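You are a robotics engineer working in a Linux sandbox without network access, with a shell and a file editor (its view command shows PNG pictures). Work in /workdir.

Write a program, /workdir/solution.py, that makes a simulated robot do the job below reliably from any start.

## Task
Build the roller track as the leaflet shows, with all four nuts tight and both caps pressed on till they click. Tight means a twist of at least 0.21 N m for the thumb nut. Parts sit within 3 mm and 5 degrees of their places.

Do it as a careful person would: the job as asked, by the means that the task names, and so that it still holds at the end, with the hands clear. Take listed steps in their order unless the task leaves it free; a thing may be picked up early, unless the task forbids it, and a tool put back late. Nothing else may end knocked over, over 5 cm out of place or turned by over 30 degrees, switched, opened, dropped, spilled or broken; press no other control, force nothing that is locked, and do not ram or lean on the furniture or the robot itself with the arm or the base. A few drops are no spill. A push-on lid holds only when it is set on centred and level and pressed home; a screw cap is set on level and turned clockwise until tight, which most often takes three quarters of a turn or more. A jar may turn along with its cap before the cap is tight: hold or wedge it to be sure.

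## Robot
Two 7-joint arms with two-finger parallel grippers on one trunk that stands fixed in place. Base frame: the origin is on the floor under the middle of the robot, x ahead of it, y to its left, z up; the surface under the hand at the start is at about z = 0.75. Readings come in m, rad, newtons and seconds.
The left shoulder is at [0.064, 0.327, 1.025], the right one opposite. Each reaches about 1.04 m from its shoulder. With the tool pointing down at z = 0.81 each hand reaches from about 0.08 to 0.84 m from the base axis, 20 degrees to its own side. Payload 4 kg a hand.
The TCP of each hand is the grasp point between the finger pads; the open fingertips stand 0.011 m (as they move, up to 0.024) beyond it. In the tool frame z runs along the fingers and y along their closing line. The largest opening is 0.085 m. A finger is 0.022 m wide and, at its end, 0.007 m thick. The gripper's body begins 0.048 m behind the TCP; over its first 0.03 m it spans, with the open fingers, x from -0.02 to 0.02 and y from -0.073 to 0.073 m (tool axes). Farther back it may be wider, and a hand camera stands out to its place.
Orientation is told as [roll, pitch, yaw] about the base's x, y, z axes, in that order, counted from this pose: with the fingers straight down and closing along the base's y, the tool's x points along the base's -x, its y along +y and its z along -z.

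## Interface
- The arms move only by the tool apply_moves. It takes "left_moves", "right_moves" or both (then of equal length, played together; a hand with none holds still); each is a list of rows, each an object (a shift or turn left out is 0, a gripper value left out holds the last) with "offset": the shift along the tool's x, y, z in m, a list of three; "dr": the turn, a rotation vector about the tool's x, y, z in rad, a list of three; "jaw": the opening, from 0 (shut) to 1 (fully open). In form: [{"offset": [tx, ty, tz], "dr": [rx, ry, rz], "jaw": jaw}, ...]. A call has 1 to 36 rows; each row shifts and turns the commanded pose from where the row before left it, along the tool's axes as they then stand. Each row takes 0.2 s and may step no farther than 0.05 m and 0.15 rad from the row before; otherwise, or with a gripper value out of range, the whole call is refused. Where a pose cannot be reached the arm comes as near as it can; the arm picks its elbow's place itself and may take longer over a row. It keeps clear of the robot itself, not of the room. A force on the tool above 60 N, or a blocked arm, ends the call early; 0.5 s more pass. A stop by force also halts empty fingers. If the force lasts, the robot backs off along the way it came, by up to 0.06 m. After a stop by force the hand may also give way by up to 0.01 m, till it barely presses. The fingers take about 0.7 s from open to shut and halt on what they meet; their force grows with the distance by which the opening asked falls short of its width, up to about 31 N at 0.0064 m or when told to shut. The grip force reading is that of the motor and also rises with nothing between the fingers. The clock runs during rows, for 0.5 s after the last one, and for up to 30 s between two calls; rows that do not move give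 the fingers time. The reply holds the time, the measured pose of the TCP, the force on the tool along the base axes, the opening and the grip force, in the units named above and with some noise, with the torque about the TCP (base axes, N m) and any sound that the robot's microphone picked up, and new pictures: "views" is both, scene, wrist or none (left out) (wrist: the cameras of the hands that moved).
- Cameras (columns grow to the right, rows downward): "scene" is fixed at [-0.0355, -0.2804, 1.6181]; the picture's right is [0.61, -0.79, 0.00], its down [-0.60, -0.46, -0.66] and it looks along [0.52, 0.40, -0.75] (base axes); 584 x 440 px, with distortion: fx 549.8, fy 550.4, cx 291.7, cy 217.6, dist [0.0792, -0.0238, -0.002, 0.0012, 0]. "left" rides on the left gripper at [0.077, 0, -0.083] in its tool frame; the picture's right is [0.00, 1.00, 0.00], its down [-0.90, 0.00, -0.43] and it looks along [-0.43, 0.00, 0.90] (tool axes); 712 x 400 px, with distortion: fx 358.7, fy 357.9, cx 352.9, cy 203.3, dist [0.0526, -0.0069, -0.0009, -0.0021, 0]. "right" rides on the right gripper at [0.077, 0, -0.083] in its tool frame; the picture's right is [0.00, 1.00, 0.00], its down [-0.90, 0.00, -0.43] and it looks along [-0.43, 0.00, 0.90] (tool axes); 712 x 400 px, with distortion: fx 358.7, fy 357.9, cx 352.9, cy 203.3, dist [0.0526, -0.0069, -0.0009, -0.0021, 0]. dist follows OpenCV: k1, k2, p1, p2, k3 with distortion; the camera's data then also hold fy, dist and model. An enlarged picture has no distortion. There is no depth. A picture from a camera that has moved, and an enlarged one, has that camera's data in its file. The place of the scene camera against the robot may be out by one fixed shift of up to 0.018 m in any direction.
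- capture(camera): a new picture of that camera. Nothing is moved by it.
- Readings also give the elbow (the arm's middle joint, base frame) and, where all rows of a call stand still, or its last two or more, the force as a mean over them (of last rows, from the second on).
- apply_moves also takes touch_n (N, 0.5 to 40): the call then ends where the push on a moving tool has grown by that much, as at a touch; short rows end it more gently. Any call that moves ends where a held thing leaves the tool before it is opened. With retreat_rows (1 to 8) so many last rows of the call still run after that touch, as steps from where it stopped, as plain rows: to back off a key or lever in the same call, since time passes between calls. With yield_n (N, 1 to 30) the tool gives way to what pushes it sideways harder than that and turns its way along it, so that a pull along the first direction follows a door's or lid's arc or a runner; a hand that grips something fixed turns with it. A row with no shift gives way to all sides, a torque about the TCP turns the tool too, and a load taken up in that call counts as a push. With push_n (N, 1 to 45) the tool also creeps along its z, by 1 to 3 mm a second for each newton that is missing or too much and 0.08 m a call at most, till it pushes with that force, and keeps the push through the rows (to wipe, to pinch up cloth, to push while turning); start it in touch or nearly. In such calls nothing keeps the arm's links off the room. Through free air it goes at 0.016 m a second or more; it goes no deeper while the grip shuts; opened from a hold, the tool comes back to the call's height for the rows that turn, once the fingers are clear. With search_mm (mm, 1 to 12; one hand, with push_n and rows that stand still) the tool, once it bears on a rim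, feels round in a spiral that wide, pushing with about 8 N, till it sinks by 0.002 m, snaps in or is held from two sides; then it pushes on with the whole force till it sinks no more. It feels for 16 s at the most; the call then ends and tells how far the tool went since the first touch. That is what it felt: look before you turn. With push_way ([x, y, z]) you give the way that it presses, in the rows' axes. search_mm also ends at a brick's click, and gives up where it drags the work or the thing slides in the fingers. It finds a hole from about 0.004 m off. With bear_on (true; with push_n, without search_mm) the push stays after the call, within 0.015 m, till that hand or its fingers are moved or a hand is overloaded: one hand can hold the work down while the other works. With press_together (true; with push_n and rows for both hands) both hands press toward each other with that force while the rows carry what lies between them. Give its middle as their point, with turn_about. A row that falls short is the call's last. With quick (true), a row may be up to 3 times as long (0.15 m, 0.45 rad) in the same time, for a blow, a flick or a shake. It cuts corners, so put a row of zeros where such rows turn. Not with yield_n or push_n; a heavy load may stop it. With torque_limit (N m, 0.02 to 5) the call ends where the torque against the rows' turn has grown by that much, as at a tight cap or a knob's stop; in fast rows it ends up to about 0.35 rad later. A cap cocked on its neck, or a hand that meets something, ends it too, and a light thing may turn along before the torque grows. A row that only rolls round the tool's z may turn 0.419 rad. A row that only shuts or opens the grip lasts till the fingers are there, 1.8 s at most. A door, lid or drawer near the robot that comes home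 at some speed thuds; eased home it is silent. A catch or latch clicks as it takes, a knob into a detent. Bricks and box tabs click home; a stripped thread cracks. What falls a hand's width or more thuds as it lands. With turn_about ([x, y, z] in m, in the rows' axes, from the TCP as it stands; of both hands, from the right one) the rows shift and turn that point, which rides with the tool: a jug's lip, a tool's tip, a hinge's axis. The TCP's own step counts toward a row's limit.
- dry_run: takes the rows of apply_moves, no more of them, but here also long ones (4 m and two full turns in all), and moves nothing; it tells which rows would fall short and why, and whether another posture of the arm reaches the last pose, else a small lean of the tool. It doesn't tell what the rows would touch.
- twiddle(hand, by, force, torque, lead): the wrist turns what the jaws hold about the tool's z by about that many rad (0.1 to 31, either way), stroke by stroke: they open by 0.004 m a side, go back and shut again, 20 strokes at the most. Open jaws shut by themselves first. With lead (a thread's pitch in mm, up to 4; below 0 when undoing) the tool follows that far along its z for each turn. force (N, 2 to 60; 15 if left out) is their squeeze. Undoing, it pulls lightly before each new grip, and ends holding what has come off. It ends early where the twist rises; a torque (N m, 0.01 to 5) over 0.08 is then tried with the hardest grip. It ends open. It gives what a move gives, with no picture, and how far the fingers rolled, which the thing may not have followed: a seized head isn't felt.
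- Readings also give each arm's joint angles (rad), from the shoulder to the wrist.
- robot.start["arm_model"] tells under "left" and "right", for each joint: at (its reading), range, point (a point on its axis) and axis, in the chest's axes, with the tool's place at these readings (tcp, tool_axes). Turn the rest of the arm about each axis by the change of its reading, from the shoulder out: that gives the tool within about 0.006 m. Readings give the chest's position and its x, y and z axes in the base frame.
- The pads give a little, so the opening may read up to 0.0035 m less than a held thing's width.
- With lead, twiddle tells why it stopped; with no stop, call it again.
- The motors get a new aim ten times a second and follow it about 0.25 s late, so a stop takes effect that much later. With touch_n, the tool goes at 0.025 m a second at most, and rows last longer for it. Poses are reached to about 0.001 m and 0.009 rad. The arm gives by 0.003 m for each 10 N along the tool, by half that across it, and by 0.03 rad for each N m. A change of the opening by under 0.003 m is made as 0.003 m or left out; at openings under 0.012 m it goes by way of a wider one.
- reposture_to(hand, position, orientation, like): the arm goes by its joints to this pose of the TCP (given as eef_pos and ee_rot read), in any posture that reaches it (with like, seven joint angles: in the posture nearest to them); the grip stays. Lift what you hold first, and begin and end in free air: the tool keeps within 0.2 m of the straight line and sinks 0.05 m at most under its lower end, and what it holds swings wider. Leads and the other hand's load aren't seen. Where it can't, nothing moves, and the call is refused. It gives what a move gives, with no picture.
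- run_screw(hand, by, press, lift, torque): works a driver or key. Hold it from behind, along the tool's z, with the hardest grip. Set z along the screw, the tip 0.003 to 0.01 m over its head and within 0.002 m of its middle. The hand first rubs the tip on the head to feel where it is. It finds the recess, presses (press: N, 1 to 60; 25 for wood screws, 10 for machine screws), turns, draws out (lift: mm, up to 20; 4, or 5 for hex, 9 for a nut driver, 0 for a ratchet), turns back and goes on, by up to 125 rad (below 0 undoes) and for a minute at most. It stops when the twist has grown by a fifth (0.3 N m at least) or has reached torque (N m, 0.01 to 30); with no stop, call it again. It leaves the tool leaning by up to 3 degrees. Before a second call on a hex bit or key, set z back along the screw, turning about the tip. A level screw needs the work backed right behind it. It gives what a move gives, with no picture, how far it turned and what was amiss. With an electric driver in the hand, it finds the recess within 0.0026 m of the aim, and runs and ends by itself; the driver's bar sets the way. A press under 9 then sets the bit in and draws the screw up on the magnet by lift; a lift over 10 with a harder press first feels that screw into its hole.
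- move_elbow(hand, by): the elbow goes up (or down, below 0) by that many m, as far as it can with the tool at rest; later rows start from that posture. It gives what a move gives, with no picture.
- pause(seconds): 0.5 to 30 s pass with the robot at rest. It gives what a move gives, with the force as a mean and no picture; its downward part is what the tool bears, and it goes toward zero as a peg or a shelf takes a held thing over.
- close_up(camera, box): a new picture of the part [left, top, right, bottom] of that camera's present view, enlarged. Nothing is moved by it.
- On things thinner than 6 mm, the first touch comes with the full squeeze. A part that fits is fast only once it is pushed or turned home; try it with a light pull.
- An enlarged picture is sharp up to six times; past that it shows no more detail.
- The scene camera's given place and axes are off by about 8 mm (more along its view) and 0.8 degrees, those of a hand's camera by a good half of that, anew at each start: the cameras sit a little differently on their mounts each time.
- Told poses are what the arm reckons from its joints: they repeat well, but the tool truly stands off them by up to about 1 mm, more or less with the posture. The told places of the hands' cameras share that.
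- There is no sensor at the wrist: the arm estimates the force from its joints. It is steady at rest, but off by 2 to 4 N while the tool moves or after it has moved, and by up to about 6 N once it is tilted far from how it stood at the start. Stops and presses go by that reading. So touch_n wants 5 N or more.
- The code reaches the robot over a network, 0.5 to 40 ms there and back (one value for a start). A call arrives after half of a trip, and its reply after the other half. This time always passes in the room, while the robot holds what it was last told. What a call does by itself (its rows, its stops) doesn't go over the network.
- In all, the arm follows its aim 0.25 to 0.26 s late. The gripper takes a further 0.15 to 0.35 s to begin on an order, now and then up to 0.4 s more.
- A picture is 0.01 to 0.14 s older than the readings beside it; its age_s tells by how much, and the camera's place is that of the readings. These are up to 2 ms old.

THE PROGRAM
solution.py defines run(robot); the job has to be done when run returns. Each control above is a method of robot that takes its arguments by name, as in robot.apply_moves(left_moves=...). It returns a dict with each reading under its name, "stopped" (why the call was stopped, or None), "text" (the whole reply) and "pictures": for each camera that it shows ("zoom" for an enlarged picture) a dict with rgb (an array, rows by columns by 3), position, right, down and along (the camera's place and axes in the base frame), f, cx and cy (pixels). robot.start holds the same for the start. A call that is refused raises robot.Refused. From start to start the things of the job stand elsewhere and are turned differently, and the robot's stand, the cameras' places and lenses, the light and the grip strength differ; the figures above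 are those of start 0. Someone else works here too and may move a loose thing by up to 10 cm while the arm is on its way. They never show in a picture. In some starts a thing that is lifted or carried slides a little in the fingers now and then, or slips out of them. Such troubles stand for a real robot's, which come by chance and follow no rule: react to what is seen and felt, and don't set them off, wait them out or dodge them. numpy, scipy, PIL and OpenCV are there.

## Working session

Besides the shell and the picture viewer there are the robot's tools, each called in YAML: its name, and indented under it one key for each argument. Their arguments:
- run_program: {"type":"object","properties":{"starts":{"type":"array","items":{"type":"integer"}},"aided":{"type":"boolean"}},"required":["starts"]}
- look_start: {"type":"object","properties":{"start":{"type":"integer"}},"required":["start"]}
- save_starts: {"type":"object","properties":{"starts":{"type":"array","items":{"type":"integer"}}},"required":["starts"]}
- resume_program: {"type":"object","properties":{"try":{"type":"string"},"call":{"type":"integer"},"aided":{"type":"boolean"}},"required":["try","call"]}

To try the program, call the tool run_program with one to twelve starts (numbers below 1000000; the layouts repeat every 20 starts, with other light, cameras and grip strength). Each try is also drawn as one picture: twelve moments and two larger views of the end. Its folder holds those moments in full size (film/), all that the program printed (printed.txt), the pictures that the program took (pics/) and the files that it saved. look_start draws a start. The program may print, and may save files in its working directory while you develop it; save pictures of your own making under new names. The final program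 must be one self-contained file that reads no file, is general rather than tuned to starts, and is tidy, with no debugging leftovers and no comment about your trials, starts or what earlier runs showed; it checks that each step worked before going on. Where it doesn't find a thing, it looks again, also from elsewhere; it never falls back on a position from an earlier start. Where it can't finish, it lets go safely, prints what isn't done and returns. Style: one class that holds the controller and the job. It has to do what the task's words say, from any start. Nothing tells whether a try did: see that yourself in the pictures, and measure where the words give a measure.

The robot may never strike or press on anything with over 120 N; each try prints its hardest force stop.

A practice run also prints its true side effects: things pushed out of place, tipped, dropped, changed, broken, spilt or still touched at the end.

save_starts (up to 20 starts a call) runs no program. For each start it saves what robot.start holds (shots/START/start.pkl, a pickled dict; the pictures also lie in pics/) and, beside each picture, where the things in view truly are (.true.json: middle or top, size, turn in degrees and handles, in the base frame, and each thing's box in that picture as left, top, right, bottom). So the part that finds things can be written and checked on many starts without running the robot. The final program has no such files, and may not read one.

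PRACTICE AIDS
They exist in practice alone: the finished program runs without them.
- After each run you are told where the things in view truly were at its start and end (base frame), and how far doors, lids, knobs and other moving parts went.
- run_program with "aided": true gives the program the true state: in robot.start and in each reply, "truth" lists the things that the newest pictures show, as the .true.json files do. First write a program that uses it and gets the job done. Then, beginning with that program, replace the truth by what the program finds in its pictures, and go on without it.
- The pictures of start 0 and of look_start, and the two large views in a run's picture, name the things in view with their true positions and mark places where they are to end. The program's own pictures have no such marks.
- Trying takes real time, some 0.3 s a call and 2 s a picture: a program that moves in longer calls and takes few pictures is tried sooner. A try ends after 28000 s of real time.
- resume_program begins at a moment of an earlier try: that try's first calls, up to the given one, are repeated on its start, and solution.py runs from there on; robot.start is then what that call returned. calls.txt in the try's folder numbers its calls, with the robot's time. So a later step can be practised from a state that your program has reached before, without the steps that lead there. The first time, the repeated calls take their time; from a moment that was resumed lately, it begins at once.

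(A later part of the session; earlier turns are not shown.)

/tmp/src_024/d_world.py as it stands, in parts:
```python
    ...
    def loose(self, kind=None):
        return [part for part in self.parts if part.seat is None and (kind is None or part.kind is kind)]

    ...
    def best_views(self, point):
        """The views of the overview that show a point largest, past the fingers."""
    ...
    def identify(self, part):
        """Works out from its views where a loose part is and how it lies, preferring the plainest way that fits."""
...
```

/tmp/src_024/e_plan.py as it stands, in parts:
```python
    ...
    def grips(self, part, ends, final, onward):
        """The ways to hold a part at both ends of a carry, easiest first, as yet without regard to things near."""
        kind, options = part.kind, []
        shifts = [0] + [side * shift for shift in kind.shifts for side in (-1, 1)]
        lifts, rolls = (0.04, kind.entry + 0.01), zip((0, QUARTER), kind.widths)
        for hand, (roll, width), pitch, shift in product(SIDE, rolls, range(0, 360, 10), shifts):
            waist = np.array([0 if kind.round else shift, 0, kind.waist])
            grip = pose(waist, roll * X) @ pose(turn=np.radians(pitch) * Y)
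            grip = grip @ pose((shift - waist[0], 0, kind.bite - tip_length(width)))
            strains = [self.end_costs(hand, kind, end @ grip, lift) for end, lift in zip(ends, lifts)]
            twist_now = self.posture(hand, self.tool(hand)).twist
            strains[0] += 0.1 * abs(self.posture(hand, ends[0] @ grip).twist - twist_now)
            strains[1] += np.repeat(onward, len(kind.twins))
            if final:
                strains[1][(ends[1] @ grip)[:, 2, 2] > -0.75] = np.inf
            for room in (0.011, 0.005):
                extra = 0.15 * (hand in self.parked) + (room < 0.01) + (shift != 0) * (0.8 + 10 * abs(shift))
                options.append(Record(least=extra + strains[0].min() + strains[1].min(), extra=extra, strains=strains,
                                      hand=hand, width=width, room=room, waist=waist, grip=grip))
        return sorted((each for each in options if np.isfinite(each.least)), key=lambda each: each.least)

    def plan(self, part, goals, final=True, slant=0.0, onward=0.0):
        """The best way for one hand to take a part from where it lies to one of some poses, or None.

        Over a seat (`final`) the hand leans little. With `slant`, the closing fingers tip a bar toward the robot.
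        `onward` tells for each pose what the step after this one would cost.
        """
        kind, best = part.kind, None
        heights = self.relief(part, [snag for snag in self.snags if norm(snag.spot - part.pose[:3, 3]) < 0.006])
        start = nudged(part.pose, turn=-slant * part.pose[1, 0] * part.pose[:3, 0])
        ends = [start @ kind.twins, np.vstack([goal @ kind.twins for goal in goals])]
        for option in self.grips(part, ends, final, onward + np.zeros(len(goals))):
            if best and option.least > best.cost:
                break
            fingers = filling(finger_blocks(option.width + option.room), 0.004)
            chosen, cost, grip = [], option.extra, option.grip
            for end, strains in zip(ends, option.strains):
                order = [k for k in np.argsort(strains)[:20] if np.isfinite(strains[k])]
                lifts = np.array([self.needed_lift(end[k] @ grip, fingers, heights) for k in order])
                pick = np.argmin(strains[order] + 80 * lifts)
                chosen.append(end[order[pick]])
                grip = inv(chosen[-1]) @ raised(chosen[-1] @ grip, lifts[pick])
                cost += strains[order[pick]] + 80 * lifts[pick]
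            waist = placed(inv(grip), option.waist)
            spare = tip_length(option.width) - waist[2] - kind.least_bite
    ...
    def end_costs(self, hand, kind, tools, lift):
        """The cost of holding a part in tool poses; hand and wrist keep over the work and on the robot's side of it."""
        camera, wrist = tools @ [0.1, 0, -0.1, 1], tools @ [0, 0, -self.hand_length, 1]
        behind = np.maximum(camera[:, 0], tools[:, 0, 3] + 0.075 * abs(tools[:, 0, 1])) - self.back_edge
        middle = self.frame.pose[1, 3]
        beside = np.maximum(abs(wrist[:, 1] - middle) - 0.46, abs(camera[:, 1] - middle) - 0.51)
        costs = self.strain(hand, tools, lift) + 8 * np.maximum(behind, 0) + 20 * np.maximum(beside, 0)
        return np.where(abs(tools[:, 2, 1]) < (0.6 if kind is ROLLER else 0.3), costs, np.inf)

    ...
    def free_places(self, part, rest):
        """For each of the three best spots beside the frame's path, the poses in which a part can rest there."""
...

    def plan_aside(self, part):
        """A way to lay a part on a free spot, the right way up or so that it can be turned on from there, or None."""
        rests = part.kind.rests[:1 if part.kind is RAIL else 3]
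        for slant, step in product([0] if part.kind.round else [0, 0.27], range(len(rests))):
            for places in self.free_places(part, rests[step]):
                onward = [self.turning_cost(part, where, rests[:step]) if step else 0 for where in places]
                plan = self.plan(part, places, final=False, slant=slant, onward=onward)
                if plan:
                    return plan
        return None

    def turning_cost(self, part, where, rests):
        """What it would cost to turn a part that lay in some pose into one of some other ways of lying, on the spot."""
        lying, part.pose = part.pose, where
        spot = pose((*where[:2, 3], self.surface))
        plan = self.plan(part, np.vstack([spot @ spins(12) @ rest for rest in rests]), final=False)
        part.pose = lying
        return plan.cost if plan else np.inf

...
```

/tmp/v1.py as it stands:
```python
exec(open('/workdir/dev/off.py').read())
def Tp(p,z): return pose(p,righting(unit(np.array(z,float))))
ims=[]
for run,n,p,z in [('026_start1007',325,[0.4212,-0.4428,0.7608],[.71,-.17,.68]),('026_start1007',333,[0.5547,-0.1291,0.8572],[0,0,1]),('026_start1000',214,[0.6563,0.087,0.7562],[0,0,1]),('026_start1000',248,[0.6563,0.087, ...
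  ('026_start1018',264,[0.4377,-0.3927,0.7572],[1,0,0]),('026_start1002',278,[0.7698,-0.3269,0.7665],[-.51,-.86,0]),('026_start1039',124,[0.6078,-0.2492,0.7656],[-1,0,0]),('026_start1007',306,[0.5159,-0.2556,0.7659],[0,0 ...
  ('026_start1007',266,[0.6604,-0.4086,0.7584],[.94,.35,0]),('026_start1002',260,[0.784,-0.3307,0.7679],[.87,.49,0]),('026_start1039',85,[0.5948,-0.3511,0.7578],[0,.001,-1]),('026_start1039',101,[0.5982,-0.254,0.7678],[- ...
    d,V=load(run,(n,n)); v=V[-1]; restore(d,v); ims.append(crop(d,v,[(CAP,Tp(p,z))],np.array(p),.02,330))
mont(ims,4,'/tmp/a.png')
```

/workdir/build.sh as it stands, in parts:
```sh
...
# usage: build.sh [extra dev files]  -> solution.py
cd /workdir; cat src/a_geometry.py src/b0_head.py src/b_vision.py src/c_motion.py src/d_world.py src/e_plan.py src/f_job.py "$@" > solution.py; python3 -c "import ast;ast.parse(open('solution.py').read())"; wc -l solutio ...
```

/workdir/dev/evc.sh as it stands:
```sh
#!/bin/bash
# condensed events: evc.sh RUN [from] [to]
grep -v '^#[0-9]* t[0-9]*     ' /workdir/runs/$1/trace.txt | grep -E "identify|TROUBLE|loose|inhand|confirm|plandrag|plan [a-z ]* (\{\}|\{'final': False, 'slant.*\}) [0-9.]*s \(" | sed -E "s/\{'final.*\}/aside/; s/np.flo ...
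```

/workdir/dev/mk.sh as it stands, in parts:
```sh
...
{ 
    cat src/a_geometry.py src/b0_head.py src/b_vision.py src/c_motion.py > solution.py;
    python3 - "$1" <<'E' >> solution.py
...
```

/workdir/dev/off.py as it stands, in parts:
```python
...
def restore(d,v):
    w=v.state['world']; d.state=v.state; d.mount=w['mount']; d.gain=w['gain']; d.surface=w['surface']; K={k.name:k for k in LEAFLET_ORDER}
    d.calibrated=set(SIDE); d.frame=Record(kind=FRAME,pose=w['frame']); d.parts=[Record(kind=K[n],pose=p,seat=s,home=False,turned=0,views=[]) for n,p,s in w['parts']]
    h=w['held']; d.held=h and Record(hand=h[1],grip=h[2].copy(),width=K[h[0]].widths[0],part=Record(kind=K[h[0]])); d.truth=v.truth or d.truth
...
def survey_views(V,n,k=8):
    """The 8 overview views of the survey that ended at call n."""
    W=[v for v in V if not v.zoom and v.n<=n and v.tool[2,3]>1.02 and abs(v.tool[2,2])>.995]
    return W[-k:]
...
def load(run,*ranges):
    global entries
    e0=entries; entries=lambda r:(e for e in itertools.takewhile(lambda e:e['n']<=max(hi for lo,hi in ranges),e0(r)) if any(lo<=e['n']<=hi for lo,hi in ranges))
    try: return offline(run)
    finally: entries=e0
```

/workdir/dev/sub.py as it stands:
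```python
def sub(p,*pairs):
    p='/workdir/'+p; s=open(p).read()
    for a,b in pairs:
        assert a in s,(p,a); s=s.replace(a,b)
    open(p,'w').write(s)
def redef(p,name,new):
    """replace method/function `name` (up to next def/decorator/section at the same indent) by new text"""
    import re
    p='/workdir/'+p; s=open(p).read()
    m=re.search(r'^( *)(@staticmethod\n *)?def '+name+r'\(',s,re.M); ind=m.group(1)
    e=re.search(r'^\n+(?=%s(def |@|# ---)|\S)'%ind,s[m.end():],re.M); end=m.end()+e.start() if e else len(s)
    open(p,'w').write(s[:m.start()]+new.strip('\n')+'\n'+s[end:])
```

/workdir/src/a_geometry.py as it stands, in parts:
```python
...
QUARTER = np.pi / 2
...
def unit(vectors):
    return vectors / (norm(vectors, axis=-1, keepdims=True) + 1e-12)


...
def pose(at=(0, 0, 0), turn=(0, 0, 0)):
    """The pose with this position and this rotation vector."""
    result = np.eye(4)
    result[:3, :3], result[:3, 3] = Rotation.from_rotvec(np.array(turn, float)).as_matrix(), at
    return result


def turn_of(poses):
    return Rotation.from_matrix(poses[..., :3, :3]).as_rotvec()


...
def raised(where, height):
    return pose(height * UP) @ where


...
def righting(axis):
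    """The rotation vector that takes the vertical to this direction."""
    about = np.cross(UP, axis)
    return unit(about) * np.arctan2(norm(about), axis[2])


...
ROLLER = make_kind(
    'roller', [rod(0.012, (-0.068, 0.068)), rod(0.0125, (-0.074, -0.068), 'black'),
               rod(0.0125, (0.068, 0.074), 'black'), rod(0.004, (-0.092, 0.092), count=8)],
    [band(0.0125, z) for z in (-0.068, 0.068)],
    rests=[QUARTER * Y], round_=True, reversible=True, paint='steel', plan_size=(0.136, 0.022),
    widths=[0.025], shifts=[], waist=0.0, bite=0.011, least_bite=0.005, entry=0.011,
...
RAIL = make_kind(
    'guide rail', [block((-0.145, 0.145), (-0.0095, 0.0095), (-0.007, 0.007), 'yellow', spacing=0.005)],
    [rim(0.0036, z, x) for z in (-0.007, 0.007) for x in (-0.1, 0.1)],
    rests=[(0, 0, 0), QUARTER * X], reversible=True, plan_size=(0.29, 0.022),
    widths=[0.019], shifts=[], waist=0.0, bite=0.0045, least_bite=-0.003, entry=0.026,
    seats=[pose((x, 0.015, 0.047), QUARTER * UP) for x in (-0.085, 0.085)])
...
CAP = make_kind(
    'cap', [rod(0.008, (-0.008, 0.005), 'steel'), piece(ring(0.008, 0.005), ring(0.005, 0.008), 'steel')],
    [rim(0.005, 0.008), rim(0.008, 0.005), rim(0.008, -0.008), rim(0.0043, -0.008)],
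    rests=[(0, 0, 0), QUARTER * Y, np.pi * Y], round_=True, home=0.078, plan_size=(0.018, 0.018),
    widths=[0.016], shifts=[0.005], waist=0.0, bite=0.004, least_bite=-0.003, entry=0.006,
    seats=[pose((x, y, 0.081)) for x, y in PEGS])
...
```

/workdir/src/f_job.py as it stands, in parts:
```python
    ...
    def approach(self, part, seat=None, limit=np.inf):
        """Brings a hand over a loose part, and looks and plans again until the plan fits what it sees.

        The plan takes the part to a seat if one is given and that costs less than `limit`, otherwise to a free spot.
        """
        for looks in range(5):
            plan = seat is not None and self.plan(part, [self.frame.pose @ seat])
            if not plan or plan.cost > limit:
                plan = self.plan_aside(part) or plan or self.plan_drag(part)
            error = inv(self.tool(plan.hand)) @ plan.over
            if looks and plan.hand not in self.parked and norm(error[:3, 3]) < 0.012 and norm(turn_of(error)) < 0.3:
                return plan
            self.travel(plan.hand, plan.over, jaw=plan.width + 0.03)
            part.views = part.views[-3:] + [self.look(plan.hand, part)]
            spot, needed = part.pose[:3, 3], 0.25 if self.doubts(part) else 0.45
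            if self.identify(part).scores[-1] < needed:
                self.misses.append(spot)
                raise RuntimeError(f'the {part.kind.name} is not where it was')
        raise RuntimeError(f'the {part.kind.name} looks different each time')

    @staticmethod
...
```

```bash
cd /workdir && ls runs | grep 026; for r in 026_start1007 026_start1039; do echo == $r; dev/evc.sh $r | head -70; done
```

```text
026_start1000
026_start1002
026_start1007
026_start1013
026_start1015
026_start1016
026_start1018
026_start1039
026_start1059
026_start1079
026_start1099
026_start139
== 026_start1007
#61 t93 loose [ nut, [0.281, -0.159, 0.76], 0.76]
#61 t93 plan thumb nut {} right, 1.0, pick, [-44., -0., -0.], place, [-150., -0., 0.], grip, [-0. , -0. , 19.4], 0.011
#66 t124 identify sup 0.89 [0.71 0.81 0.68 0.78] thumb nut [ 0.6566 -0.1394 0.758 ] z[ 0. -0. 1.]
#66 t124 plan thumb nut {} right, 0.86, pick, [-54., 0., 0.], place, [-150., -0., 0.], grip, [ 0. , -0. , 19.4], 0.011
#75 t139 TROUBLE INJECTED drop of thumb nut
#107 t198 loose [ nut, [0.283, -0.158, 0.762], 0.76]
#107 t198 plan thumb nut {} right, 1.18, pick, [-46., 0., -0.], place, [-150., -0., 0.], grip, [ 0. , 0. , 19.4], 0.011
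#111 t229 identify sup 0.79 [0.62 0.67 0.63 0.78] thumb nut [ 0.6809 -0.1371 0.7578] z[ 0. -0. 1.]
#111 t229 plan thumb nut {} right, 1.04, pick, [-48., 0., 0.], place, [-150., -0., 0.], grip, [ 0. , 0. , 19.4], 0.011
#121 t252 TROUBLE INJECTED drop of thumb nut
#152 t301 loose [ nut, [0.772, -0.03, 0.759], -1.0,  nut, [0.282, -0.159, 0.761], 0.76]
#152 t301 plan thumb nut {} left, 1.45, pick, [ -3., -1., -21.], place, [105., -19., -5.], grip, [ 1.3, -0. , 25.4], 0.011
#155 t327 identify sup 0.88 [0.54 0.52 0.78] thumb nut [ 0.2822 -0.1588 0.7613] z[-0.65 -0.02 0.76]
#155 t327 plan thumb nut {} left, 1.36, pick, [ 2., 1., -21.], place, [105., -19., -5.], grip, [ 1.3, -0. , 25.3], 0.011
#163 t341 inhand sup [0.63 0.7 0.66 0.68 0.68 0.65 0.26] [ 0.5 -0.4 1.1] [ 2. -2. 0.] thumb nut [ 0.4256 -0.0616 0.8422] z[-0. 0. 1.]
#171 t364 confirm True sup 0.88 [-0. 0.1 -0.7] thumb nut [ 0.4259 -0.0604 0.8254] z[-0. 0. 1.]
#171 t364 plan cap {} right, 1.05, pick, [-62., -0., -0.], place, [-150., -0., 0.], grip, [ 0., -0., 20.], 0.011
#176 t376 identify sup 0.77 [0.64 0.73 0.63 0.84] cap [ 0.6581 -0.2071 0.7592] z[0. 0. 1.]
#176 t376 plan cap {} right, 0.91, pick, [-66., -0., 0.], place, [-150., -0., 0.], grip, [ 0., -0., 20.], 0.011
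#186 t400 TROUBLE INJECTED drop of cap
#217 t447 loose [ nut, [0.771, -0.031, 0.759], -1.0, cap, [0.66, -0.407, 0.76], 0.0]
#217 t447 plan cap {} right, 0.23, pick, [-83., -0., 0.], place, [-150., -0., 0.], grip, [ 0., -0., 20.], 0.011
#221 t478 identify sup 0.77 [0.69 0.69 0.61 0.82] cap [ 0.442 -0.3654 0.7677] z[0. 0. 1.]
#221 t478 plan cap {} right, 0.06, pick, [-79., -0., 0.], place, [-150., -0., 0.], grip, [ 0., -0., 20.], 0.011
#231 t499 TROUBLE INJECTED drop of cap
#262 t542 loose [ nut, [0.771, -0.031, 0.759], -1.0, cap, [0.421, -0.442, 0.762], 0.84]
#262 t542 plan cap {} right, 1.92, pick, [126., 2., 1.], place, [-150., -5., 9.], grip, [ 0.2, 0. , 25.7], 0.011
#266 t574 identify sup 0.82 [0.69 0.72 0.7 0.58] cap [ 0.6604 -0.4086 0.7584] z[ 0.94 0.35 -0. ]
#266 t574 plan cap aside right, 6.52, pick, [20., 3., -9.], place, [-180., 0., 10.], grip, [-0., -0., 20.], 0.011
#269 t595 identify sup 0.79 [0.65 0.62 0.41 0.82] cap [ 0.6597 -0.4072 0.7583] z[ 0.94 0.34 -0. ]
#269 t595 plan cap aside right, 6.37, pick, [20., 3., -9.], place, [-180., 0., 10.], grip, [ 0., 0., 20.], 0.011
#281 t629 identify sup 0.94 [0.89] cap [ 0.4951 -0.2411 0.7667] z[-1. 0. 0.]
#281 t629 plan cap {} left, 4.9, pick, [180., -0., -50.], place, [ 45., 28., -28.], grip, [-3.6, 0. , 22.9], 0.011
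#281 t629 plan cap aside left, 4.85, pick, [ -0., -0., -40.], place, [-180., -0., -50.], grip, [-1.6, -0. , 26.2], 0.011
#286 t645 identify sup 0.90 [0.89 0.79] cap [ 0.4946 -0.2412 0.7657] z[-1. -0.01 -0. ]
#286 t645 plan cap {} left, 4.76, pick, [-180., 0., -50.], place, [ 45., 28., -28.], grip, [-4.3, -0. , 23.6], 0.011
#286 t645 plan cap aside left, 4.71, pick, [ 0., 0., -40.], place, [-180., -0., -50.], grip, [-1. , -0. , 26.9], 0.011
#298 t667 identify sup 0.85 [0.81] cap [ 0.5146 -0.2552 0.767 ] z[0. 0. 1.]
#298 t667 plan cap {} right, 0.24, pick, [-75., -0., -0.], place, [-150., -0., 0.], grip, [ 0., -0., 20.], 0.011
#303 t684 identify sup 0.67 [0.66 0.5 ] cap [ 0.5159 -0.2552 0.766 ] z[-0.17 -0. 0.99]
#303 t684 plan cap {} right, 0.26, pick, [-164., -3., -0.], place, [-150., -5., 9.], grip, [ 0., -0., 20.], 0.011
#306 t690 identify sup 0.60 [0.33 0.66 0.65] cap [ 0.5159 -0.2556 0.7659] z[ 0. -0. 1.]
#306 t690 plan cap {} right, 0.02, pick, [-161., 0., 0.], place, [-150., -0., 0.], grip, [ 0., 0., 20.], 0.011
#314 t701 inhand sup [0.63 0.63 0.63 0.63 0.62 0.62 0.27] [ 0.6 1. -0.6] [ 2. 2. -0.] cap [ 0.4665 -0.1292 0.8574] z[ 0. -0.01 1. ]
#322 t713 confirm True sup 0.86 [ 0.4 -0.3 -0. ] cap [ 0.4661 -0.1289 0.8391] z[0. 0. 1.]
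#322 t713 plan cap {} right, 1.14, pick, [177., 1., 13.], place, [-135., 14., -14.], grip, [ 1. , -0. , 24.5], 0.011
#325 t717 identify sup 0.83 [0.79 0.75 0.75 0.58] cap [ 0.4212 -0.4428 0.7608] z[ 0.71 -0.17 0.68]
#325 t717 plan cap {} right, 2.51, pick, [167., 2., 7.], place, [135., -28., -28.], grip, [ 0.6, 0. , 24.6], 0.011
#333 t729 inhand sup [0.66 0.63 0.62 0.62 0.64 0.64 0.2 ] [ 0.3 0.5 -0.5] [-0. -0. -0.] cap [ 0.5547 -0.1291 0.8572] z[ 0. -0. 1.]
#338 t749 inhand sup [0.55 0.44 0.56 0.56 0.51 0.61 0.23] [ 0.2 0.1 -0.5] [-0. -1. -0.] cap [ 0.5547 -0.1257 0.9009] z[ 0.01 -0.01 1. ]
#343 t770 inhand sup [0.65 0.63 0.65 0.62 0.7 0.68 0.23] [0.2 0.1 0. ] [-1. -1. -0.] cap [ 0.5516 -0.127 0.8528] z[ 0.01 -0.01 1. ]
#346 t789 TROUBLE the cap does not go into its seat
#383 t838 loose [ nut, [0.772, -0.03, 0.758], -1.0, cap, [0.42, -0.443, 0.762], 0.72]
#383 t838 plan cap {} right, 2.56, pick, [169., 1., 4.], place, [135., -28., -28.], grip, [ 0.2, -0. , 22.7], 0.011
#387 t864 identify sup 0.81 [0.77 0.77 0.65 0.68] cap [ 0.4199 -0.4436 0.7614] z[ 0.68 -0.21 0.7 ]
#387 t864 plan cap {} right, 2.43, pick, [163., 2., 5.], place, [135., -28., -28.], grip, [ 0.4, 0. , 23.8], 0.011
#395 t878 inhand sup [0.61 0.54 0.52 0.61 0.62 0.64 0.25] [ 0.2 0.9 -0.3] [-0. -1. -0.] cap [ 0.5562 -0.1276 0.8583] z[-0.01 0. 1. ]
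#400 t897 inhand sup [0.63 0.53 0.55 0.55 0.63 0.63 0.2 ] [ 0.1 -0.4 -0.2] [-1. -0. -0.] cap [ 0.5547 -0.1317 0.902 ] z[0. 0. 1.]
#405 t919 inhand sup [0.63 0.57 0.56 0.58 0.65 0.67 0.37] [0.1 0. 0.1] [-1. -0. -0.] cap [ 0.5554 -0.1282 0.8531] z[ 0. -0. 1.]
#408 t938 TROUBLE the cap does not go into its seat
#445 t989 loose [ nut, [0.771, -0.03, 0.76], -1.0, cap, [0.418, -0.444, 0.761], 0.74]
#445 t989 plan cap {} right, 2.18, pick, [170., 2., 12.], place, [-120., 26., -15.], grip, [ 1.1, 0. , 25.1], 0.011
#449 t1024 identify sup 0.81 [0.79 0.77 0.62 0.61] cap [ 0.4182 -0.4441 0.76 ] z[ 0.67 -0.18 0.72]
#449 t1024 plan cap {} right, 2.44, pick, [165., 1., 4.], place, [135., -28., -28.], grip, [ 0.3, -0. , 24.9], 0.011
#457 t1039 inhand sup [0.63 0.61 0.6 0.6 0.64 0.64 0.25] [ 0.3 0.7 -1.5] [-1. -0. -0.] cap [ 0.5551 -0.1268 0.8587] z[-0. 0. 1.]
#462 t1059 inhand sup [0.49 0.42 0.4 0.49 0.52 0.58 0.16] [-0.1 0.4 0.2] [ 0. -0. 0.] cap [ 0.5542 -0.1269 0.8995] z[ 0.01 -0. 1. ]
#467 t1081 inhand sup [0.62 0.56 0.56 0.53 0.65 0.68 0.36] [ 0.4 -0.3 -0.5] [-2. -1. -0.] cap [ 0.5562 -0.1273 0.8534] z[ 0. -0.01 1. ]
#470 t1100 TROUBLE the cap does not go into its seat
#507 t1152 loose [ nut, [0.771, -0.03, 0.759], -1.0, cap, [0.417, -0.444, 0.762], 0.85]
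#507 t1152 plan cap {} right, 1.64, pick, [173., 0., 1.], place, [-120., 26., -15.], grip, [ 0.1, 0. , 22.9], 0.011
== 026_start1039
#61 t94 loose [cap, [0.595, -0.352, 0.759], -1.0]
#61 t94 plan cap {} right, 0.55, pick, [-63., 0., -0.], place, [-150., -0., 0.], grip, [ 0., 0., 20.], 0.011
#66 t123 identify sup 0.79 [0.67 0.79 0.59 0.84] cap [ 0.6929 -0.2005 0.7679] z[0. 0. 1.]
#66 t123 plan cap {} right, 0.38, pick, [-54., -0., -0.], place, [-150., -0., 0.], grip, [ 0., -0., 20.], 0.011
#74 t135 inhand sup [0.76 0.76 0.76 0.76 0.53 0.52 0.28] [ 0.2 -0.2 -0.1] [1. 2. 0.] cap [ 0.5665 -0.0767 0.8579] z[-0. 0. 1.]
#82 t149 confirm True sup 0.89 [-0.1 -0.4 0.1] cap [ 0.5664 -0.0781 0.8401] z[-0. -0. 1.]
#82 t149 plan cap aside right, 11.68, pick, [-47., -29., -27.], place, [120., -43., -25.], grip, [-1.5, -0. , 26.8], 0.011
#85 t161 identify sup 0.87 [0.7 0.83 0.79 0.86] cap [ 0.5948 -0.3511 0.7578] z[ 0. -0. -1.]
#85 t161 plan cap aside right, 12.1, pick, [ 71., -57., 20.], place, [ 60., 26., -15.], grip, [-3.5, -0. , 25.5], 0.011
#89 t179 identify sup 0.85 [0.69 0.7 0.86 0.84] cap [ 0.5941 -0.35 0.7586] z[ 0. -0. -1.]
#89 t179 plan cap aside right, 11.89, pick, [ 79., -59., 11.], place, [-120., -26., 15.], grip, [-3.5, -0. , 25.5], 0.011
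#101 t209 identify sup 0.93 [0.89] cap [ 0.5982 -0.254 0.7678] z[-0.5 -0.86 0. ]
#101 t209 plan cap {} right, 7.48, pick, [-127., 49., -16.], place, [-60., -35., -20.], grip, [-7.1, -0. , 25.9], 0.011
#101 t209 plan cap aside right, 6.19, pick, [ 60., 35., -20.], place, [ 75., -48., 13.], grip, [-1.8, 0. , 25.9], 0.011
#104 t218 identify sup 0.81 [0.8 0.69] cap [ 0.5967 -0.2561 0.765 ] z[-0.53 -0.85 -0. ]
#104 t218 plan cap aside right, 5.01, pick, [-122., 0., -0.], place, [-180., 0., 0.], grip, [ 0., 0., 20.], 0.011
#107 t236 identify sup 0.83 [0.82 0.64 0.79] cap [ 0.5969 -0.2561 0.7649] z[-0.53 -0.85 -0. ]
#107 t236 plan cap aside right, 4.84, pick, [-122., 0., -0.], place, [-180., -0., 0.], grip, [-0., -0., 20.], 0.011
#119 t263 identify sup 0.91 [0.87] cap [ 0.6089 -0.2492 0.7681] z[-1. -0.01 0. ]
#119 t263 plan cap {} left, 4.7, pick, [-179., 0., -50.], place, [ 30., 20., -35.], grip, [-3.1, -0. , 22.5], 0.011
#124 t278 identify sup 0.81 [0.85 0.4 ] cap [ 0.6078 -0.2492 0.7656] z[-1. -0. -0.]
#124 t278 TROUBLE the cap is not where it was
#155 t325 loose [cap, [0.609, -0.249, 0.766], -0.0]
#155 t325 plan cap {} left, 4.73, pick, [-179., 1., -50.], place, [ 30., 20., -35.], grip, [-4.6, -0. , 23.8], 0.011
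#155 t325 plan cap aside right, 8.82, pick, [-179., 0., -0.], place, [-90., -0., 0.], grip, [ 0., 0., 20.], 0.011
#159 t360 identify sup 0.77 [0.62 0.6 0.69 0.88] cap [ 0.6089 -0.2492 0.7676] z[-1. -0.01 0. ]
#159 t360 plan cap {} left, 4.75, pick, [-179., 0., -50.], place, [ 30., 20., -35.], grip, [-3.5, 0. , 22.9], 0.011
#159 t360 plan cap aside left, 4.75, pick, [ 1., 0., -40.], place, [-180., -0., -50.], grip, [-1.6, 0. , 26.1], 0.011
#164 t376 identify sup 0.68 [0.55 0.68 0.67 0.53] cap [ 0.6083 -0.2485 0.7661] z[-1. 0.07 -0. ]
#164 t376 plan cap {} left, 4.69, pick, [176., -4., -50.], place, [ 30., 20., -35.], grip, [-4.6, -0. , 23.8], 0.011
#164 t376 plan cap aside right, 8.83, pick, [176., -0., -0.], place, [-90., -0., 0.], grip, [ 0., 0., 20.], 0.011
#169 t396 identify sup 0.74 [0.7 0.78 0.37 0.8 ] cap [ 0.6082 -0.2489 0.7665] z[-1. 0.03 -0. ]
#169 t396 plan cap {} left, 4.84, pick, [178., -1., -50.], place, [ 30., 20., -35.], grip, [-4.3, -0. , 23.6], 0.011
#169 t396 plan cap aside left, 4.84, pick, [ -2., -1., -40.], place, [-180., -0., -50.], grip, [-0.9, 0. , 26.9], 0.011
#174 t412 identify sup 0.68 [0.66 0.55 0.68 0.56] cap [ 0.6081 -0.2485 0.7662] z[-1. 0.07 -0. ]
#174 t412 plan cap {} left, 4.68, pick, [176., -3., -50.], place, [ 30., 20., -35.], grip, [-4.5, -0. , 23.7], 0.011
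#174 t412 plan cap aside right, 8.83, pick, [176., -0., -0.], place, [-90., -0., -0.], grip, [ 0., 0., 20.], 0.011
#179 t432 identify sup 0.72 [0.58 0.66 0.59 0.78] cap [ 0.6079 -0.2483 0.7664] z[-1. 0.05 -0. ]
#179 t432 TROUBLE the cap looks different each time
#210 t473 loose []
#210 t473 plan cap {} right, 0.25, pick, [-64., 0., -0.], place, [-120., -0., 0.], grip, [ 0., -0., 20.], 0.011
#214 t503 identify sup 0.80 [0.63 0.66 0.66 0.79] cap [ 0.6088 -0.2485 0.7656] z[-1. 0.02 0. ]
#214 t503 plan cap {} left, 4.91, pick, [179., -1., -50.], place, [ 30., 20., -35.], grip, [-5. , -0. , 24.2], 0.011
#214 t503 plan cap aside right, 8.53, pick, [179., 0., 0.], place, [-90., -0., -0.], grip, [ 0., 0., 20.], 0.011
#217 t516 identify sup 0.83 [0.7 0.7 0.58 0.86] cap [ 0.6085 -0.249 0.7672] z[-1. 0. 0.]
#217 t516 plan cap {} left, 4.78, pick, [180., -0., -50.], place, [ 30., 20., -35.], grip, [-3.8, -0. , 23.1], 0.011
#217 t516 plan cap aside left, 4.78, pick, [ -0., -0., -40.], place, [-180., -0., -50.], grip, [-1.4, 0. , 26.4], 0.011
#222 t532 identify sup 0.72 [0.63 0.72 0.63 0.6 ] cap [ 0.6083 -0.2483 0.7665] z[-1. 0.05 -0. ]
#222 t532 plan cap {} left, 4.66, pick, [177., -3., -50.], place, [ 30., 20., -35.], grip, [-4.3, -0. , 23.6], 0.011
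#222 t532 plan cap aside right, 8.84, pick, [177., -0., -0.], place, [-90., -0., -0.], grip, [ 0., -0., 20.], 0.011
#227 t551 identify sup 0.76 [0.62 0.8 0.46 0.8 ] cap [ 0.6083 -0.2487 0.7668] z[-1. 0.03 -0. ]
#227 t551 plan cap {} left, 4.82, pick, [178., -2., -50.], place, [ 30., 20., -35.], grip, [-4.1, 0. , 23.4], 0.011
#227 t551 plan cap aside left, 4.81, pick, [ -2., -1., -40.], place, [-180., -0., -50.], grip, [-1.1, 0. , 26.7], 0.011
#232 t568 identify sup 0.71 [0.73 0.55 0.73 0.56] cap [ 0.6081 -0.2485 0.7665] z[-1. 0.06 -0. ]
#232 t568 TROUBLE the cap looks different each time
#263 t608 loose []
#263 t608 plan cap {} right, 0.26, pick, [-74., 0., -0.], place, [-120., -0., 0.], grip, [ 0., 0., 20.], 0.011
#267 t639 identify sup 0.88 [0.78 0.77 0.68 0.8 ] cap [ 0.6088 -0.2484 0.7662] z[-1. -0.01 0. ]
#267 t639 plan cap {} left, 4.86, pick, [-180., 0., -50.], place, [ 30., 20., -35.], grip, [-4.5, 0. , 23.7], 0.011
#267 t639 plan cap aside right, 8.53, pick, [-180., -0., 0.], place, [-90., -0., 0.], grip, [ 0., -0., 20.], 0.011
#270 t652 identify sup 0.88 [0.79 0.7 0.64 0.88] cap [ 0.6086 -0.2489 0.7672] z[-1. -0. 0.]
#270 t652 plan cap {} left, 4.78, pick, [-180., 0., -50.], place, [ 30., 20., -35.], grip, [-3.8, -0. , 23.1], 0.011
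#270 t652 plan cap aside left, 4.78, pick, [ 0., 0., -40.], place, [-180., -0., -50.], grip, [-1.4, -0. , 26.4], 0.011
#275 t669 identify sup 0.72 [0.64 0.7 0.68 0.55] cap [ 0.6084 -0.2484 0.7665] z[-1. 0.05 -0. ]
#275 t669 plan cap {} left, 4.66, pick, [177., -3., -50.], place, [ 30., 20., -35.], grip, [-4.3, 0. , 23.6], 0.011
#275 t669 plan cap aside right, 8.84, pick, [177., -0., -0.], place, [-90., -0., 0.], grip, [ 0., 0., 20.], 0.011
#280 t689 identify sup 0.74 [0.66 0.81 0.38 0.76] cap [ 0.6085 -0.2489 0.7667] z[-1. 0.02 -0. ]
#280 t689 plan cap {} left, 4.82, pick, [179., -1., -50.], place, [ 30., 20., -35.], grip, [-4.1, -0. , 23.4], 0.011
#280 t689 plan cap aside left, 4.82, pick, [ -1., -1., -40.], place, [-180., -0., -50.], grip, [-1.1, -0. , 26.7], 0.011
#285 t705 identify sup 0.70 [0.74 0.52 0.67 0.59] cap [ 0.6082 -0.2486 0.7663] z[-1. 0.06 -0. ]
```

```bash
cd /workdir && python3 /tmp/v1.py >/dev/null 2>&1
```

```text
(no output)
```

```bash
cd /workdir && diff /tmp/src_024/f_job.py src/f_job.py | grep -n -A3 -B3 "limit" ; grep -h "plan [a-z ]* {} " runs/02[24]_*/trace.txt | sed -E "s/np.float64//g" | grep -v None | python3 -c "
import sys,re,collections
import numpy as np
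C=collections.defaultdict(list)
for l in sys.stdin:
    m=re.search(r'plan ([a-z ]+) \{\} \S+ \(\'(\w+)\', ([\d.]+)',l)
    if m: C[m[1]].append(float(m[3]))
for k,v in C.items(): v=np.array(v); print(k,len(v),np.percentile(v,[50,90,99,100]).round(2),(v>3).sum(),(v>4).sum(),(v>5).sum())
"
```

```text
27-143a150
28->                 plan.part.home = kind is CAP and self.clicks > clicks
29-162c169
30:<         for limit in (3, np.inf, np.inf, np.inf):
31----
32:>         for limit in (3, 3, np.inf, np.inf):
33-220c227,228
34-<         text = self.call('twiddle', hand=hand, by=by, lead=np.sign(by) * 1000 * PITCH, torque=TIGHT)['text']
35----
roller 433 [0.27 0.61 1.46 1.53] 0 0 0
guide rail 173 [0.28 0.72 0.96 0.97] 0 0 0
thumb nut 289 [0.44 1.46 2.81 5.18] 2 2 1
end stop 76 [0.68 2.48 5.04 5.24] 6 4 1
cap 150 [0.08 0.88 3.21 5.9 ] 2 2 2
```

View /tmp/a.png

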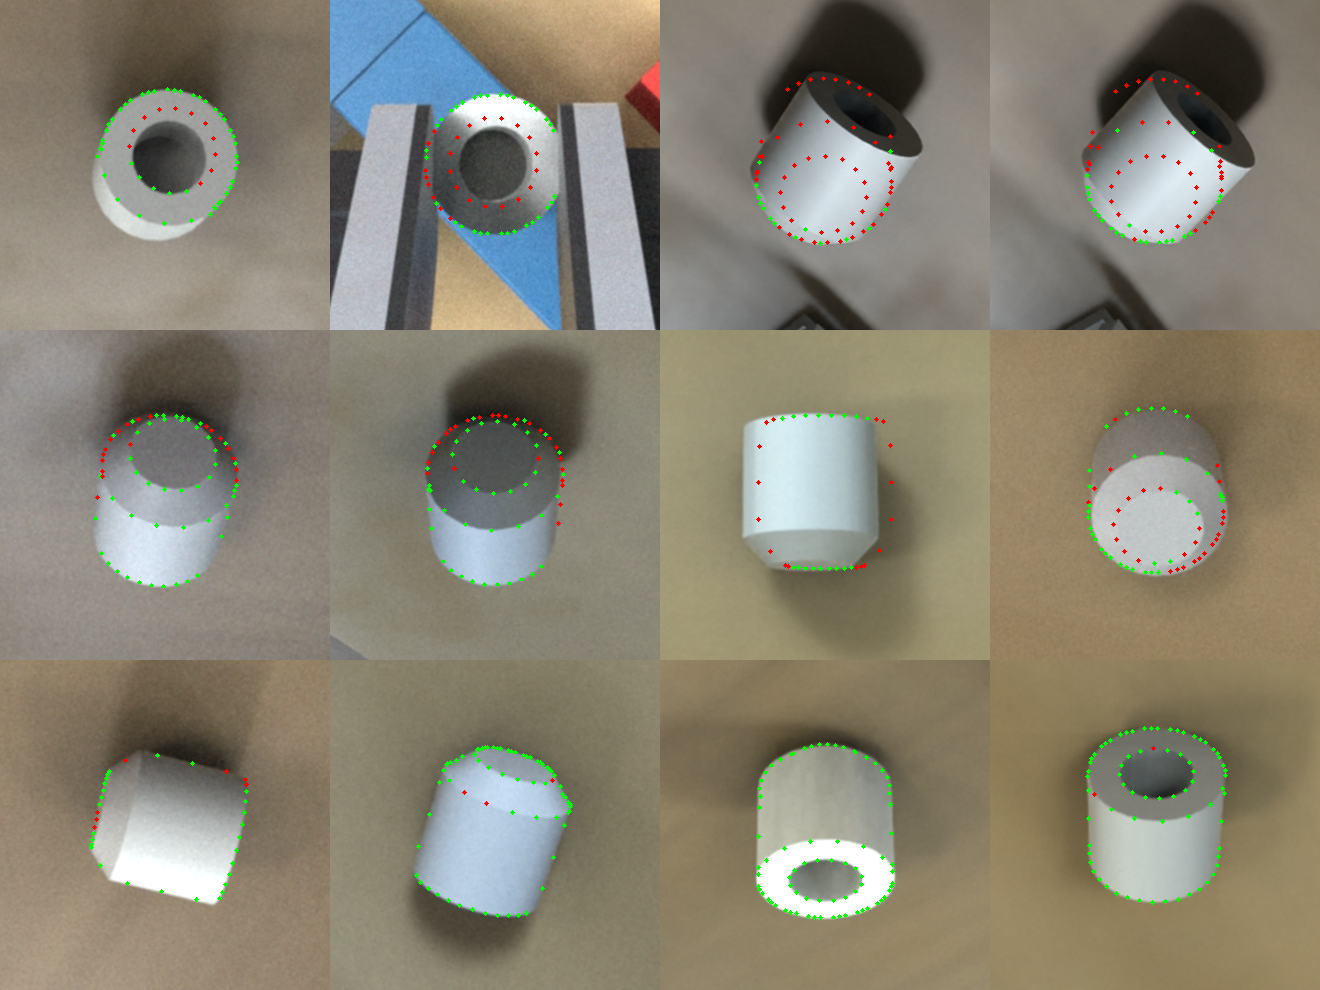

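```bash
cd /workdir && rm -rf /tmp/src_026 && cp -r src /tmp/src_026 && cat > /tmp/e1.py <<'EOF'
exec(open('/workdir/dev/sub.py').read())
sub('src/a_geometry.py',
    ("rests=[(0, 0, 0), QUARTER * Y, np.pi * Y], round_=True, home=0.078, plan_size=(0.018, 0.018),",
     "rests=[(0, 0, 0), QUARTER * Y, np.pi * Y, 1.5 * QUARTER * Y], round_=True, home=0.078, plan_size=(0.018, 0.018),"))
sub('src/e_plan.py',
    ("strains[1] += np.repeat(onward, len(kind.twins))", "strains[1] += onward"),
    ("""        ends = [start @ kind.twins, np.vstack([goal @ kind.twins for goal in goals])]
        for option in self.grips(part, ends, final, onward + np.zeros(len(goals))):
""", """        ends = [start @ kind.twins, np.vstack([goal @ kind.twins for goal in goals])]
        onward = np.repeat(onward + np.zeros(len(goals)), len(kind.twins))
        if kind is CAP and not final:    # let go a little tipped, it falls into place, and the hand need not lean so far
            ends[1] = np.vstack([ends[1]] + [raised(ends[1] @ pose(turn=tip * Y), 0.0045) for tip in (-0.3, 0.3)])
            onward = np.r_[onward, onward + 0.3, onward + 0.3]
        for option in self.grips(part, ends, final, onward):
"""),
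    ("return np.where(abs(tools[:, 2, 1]) < (0.6 if kind is ROLLER else 0.3), costs, np.inf)",
     "return np.where((abs(tools[:, 2, 1]) < (0.6 if kind is ROLLER else 0.3)) & (beside < 0.07), costs, np.inf)"))
redef('src/e_plan.py', 'plan_aside', '''
    def plan_aside(self, part):
        """A way to lay a part on a free spot, the right way up or so that it can be turned on from there, or None."""
        rests, plans = part.kind.rests[:1 if part.kind is RAIL else 3], []
        for slant, step in product([0] if part.kind.round else [0, 0.27], range(len(rests))):
            if plans and (step != 1 or plans[0].cost < 5):    # two easy turns may be better than an awkward one
                break
            for places in self.free_places(part, rests[step]):
                onward = [self.turning_cost(part, where, rests[:step]) if step else 0 for where in places]
                plan = self.plan(part, places, final=False, slant=slant, onward=onward)
                if plan:
                    plans.append(plan)
                    break
        return min(plans, key=lambda each: each.cost, default=None)
''')
sub('src/f_job.py',
    ("        for looks in range(5):\n", "        for looks in range(4):\n"),
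    ("""            if looks and plan.hand not in self.parked and norm(error[:3, 3]) < 0.012 and norm(turn_of(error)) < 0.3:
                return plan
""", """            if looks and plan.hand not in self.parked and norm(error[:3, 3]) < 0.012 and norm(turn_of(error)) < 0.3:
                break
"""),
    ("        raise RuntimeError(f'the {part.kind.name} looks different each time')\n", "        return plan\n"),
    ("""        for limit in (3, 3, np.inf, np.inf):
            plan = self.approach(part, seat, limit)
""", """        for limit in [3] * (3 if kind is CAP else 1) + [np.inf] * 3:
            plan = self.approach(part, seat, limit)
"""))
EOF
python3 /tmp/e1.py; awk 'length>120' src/*.py
cat > /tmp/v2.py <<'EOF'
exec(open('/workdir/dev/off.py').read())
def Tp(p,z): return pose(p,righting(unit(np.array(z,float))))
def case(run,nsurvey,ns,p,z,single=False):
    d,V=load(run,(nsurvey-32,nsurvey),*[(n,n) for n in ns]); N={v.n:v for v in V}
    restore(d,N[ns[-1]]); d.overview=survey_views(V,nsurvey,12)
    part=min(d.loose(CAP),key=lambda q:norm(q.pose[:3,3]-p),default=None)
    if part is None or norm(part.pose[:3,3]-p)>.03: part=Record(kind=CAP,pose=Tp(p,z),seat=None); 
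    print(run,ns,'before',part.pose[:3,3].round(4),part.pose[:3,2].round(2))
    if not single:
        part.pose=pose(p); part.views=d.best_views(np.array(p)); d.identify(part)
    else: part.views=[]
    for n in ns:
        part.views=part.views[-3:]+[N[n]]; d.identify(part)
    return d,part
if __name__=='__main__':
    case('026_start1007',262,[325],[0.4212,-0.4428,0.7608],[0,0,1])
    case('026_start1007',383,[387],[0.4212,-0.4428,0.7608],[0,0,1])
    case('026_start1007',262,[298,303,306],[0.5159,-0.2556,0.7659],[0,0,1],True)
    case('026_start1039',155,[159,164],[0.6089,-0.2492,0.7676],[0,0,1])
EOF
python3 /tmp/v2.py; dev/evc.sh 026_start1000 170 260
```

```text
        if kind is CAP and not final:    # let go a little tipped, it falls into place, and the hand need not lean so far
026_start1007 [325] before [ 0.4211 -0.442   0.7619] [ 0.54 -0.03  0.84]
#0 t717 identify sup 0.86 [0.8  0.84 0.81 0.71] cap [ 0.4195 -0.4409  0.7614] z[-0.68  0.19 -0.71] x[ 0.682 -0.186] err [-21.5 -74.9  -4.6] true yaw 123.0 tilt 0
#0 t717 identify sup 0.84 [0.83 0.74 0.66 0.64] cap [ 0.4195 -0.4421  0.7592] z[-0.68  0.19 -0.71] x[ 0.681 -0.191] err [-21.5 -76.1  -6.8] true yaw 123.0 tilt 0
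026_start1007 [387] before [ 0.4199 -0.4432  0.7622] [ 0.69 -0.13  0.72]
#0 t864 identify sup 0.85 [0.83 0.79 0.72] cap [ 0.4181 -0.4425  0.7608] z[-0.7   0.11 -0.71] x[ 0.699 -0.106] err [-22.9 -76.5  -5.2] true yaw 123.0 tilt 0
#0 t864 identify sup 0.86 [0.83 0.78 0.67 0.74] cap [ 0.4181 -0.443   0.7598] z[-0.68  0.21 -0.71] x[ 0.676 -0.208] err [-22.9 -77.   -6.2] true yaw 123.0 tilt 0
026_start1007 [298, 303, 306] before [ 0.5159 -0.2552  0.766 ] [-0.17 -0.    0.99]
#0 t690 identify sup 0.84 [0.8] cap [ 0.5143 -0.2552  0.769 ] z[0. 0. 1.] x[0.954 0.299] err [ 73.3 110.8   3. ] true yaw 123.0 tilt 0
#0 t690 identify sup 0.67 [0.65 0.5 ] cap [ 0.5159 -0.2552  0.7658] z[-0.15  0.01  0.99] x[-0.987  0.068] err [ 74.9 110.8  -0.2] true yaw 123.0 tilt 0
#0 t690 identify sup 0.61 [0.38 0.65 0.64] cap [ 0.5159 -0.2556  0.7659] z[0. 0. 1.] x[-0.466  0.885] err [ 74.9 110.4  -0.1] true yaw 123.0 tilt 0
026_start1039 [159, 164] before [ 0.6089 -0.2492  0.7676] [-1.   -0.01  0.  ]
#0 t376 identify sup 0.69 [0.63 0.66 0.55 0.68] cap [ 0.61   -0.2479  0.7672] z[-0.  0.  1.] x[-0.67   0.742] err [-82.  -46.9   1.2] true yaw -120.0 tilt 0
#0 t376 identify sup 0.77 [0.62 0.6  0.69 0.88] cap [ 0.6089 -0.2492  0.7676] z[-1.   -0.01  0.  ] x[-0. -0.] err [-83.1 -48.2   1.6] true yaw -120.0 tilt 0
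#0 t376 identify sup 0.68 [0.55 0.68 0.66 0.55] cap [ 0.6083 -0.2485  0.7661] z[-1.    0.07 -0.  ] x[ 0. -0.] err [-83.7 -47.5   0.1] true yaw -120.0 tilt 0
#171 t335 identify sup 0.73 [0.58 0.68 0.39 0.78] cap [ 0.6579 -0.0676 0.7583] z[-0. -0. 1.]
#171 t335 plan cap {} right, 0.82, pick, [-38., 0., -0.], place, [-150., -0., 0.], grip, [ 0., 0., 20.], 0.011
#180 t350 TROUBLE INJECTED drop of cap
#211 t404 loose [ nut, [0.626, -0.268, 0.761], 0.76]
#211 t404 plan cap {} left, 0.85, pick, [37., 0., -0.], place, [135., 0., 0.], grip, [ 0., -0., 20.], 0.011
#214 t426 identify sup 0.57 [ 0.45 0.62 0.48 -0.14] cap [0.6563 0.087 0.7562] z[ 0. -0. 1.]
#214 t426 TROUBLE the cap is not where it was
#245 t465 loose [ nut, [0.626, -0.267, 0.761], 0.76]
#245 t465 plan cap {} left, 0.84, pick, [46., -0., -0.], place, [135., 0., 0.], grip, [ 0., 0., 20.], 0.011
#248 t490 identify sup 0.63 [0.43 0.63 0.31 0.14] cap [0.6566 0.087 0.7554] z[0. 0. 1.]
#248 t490 TROUBLE the cap is not where it was
```

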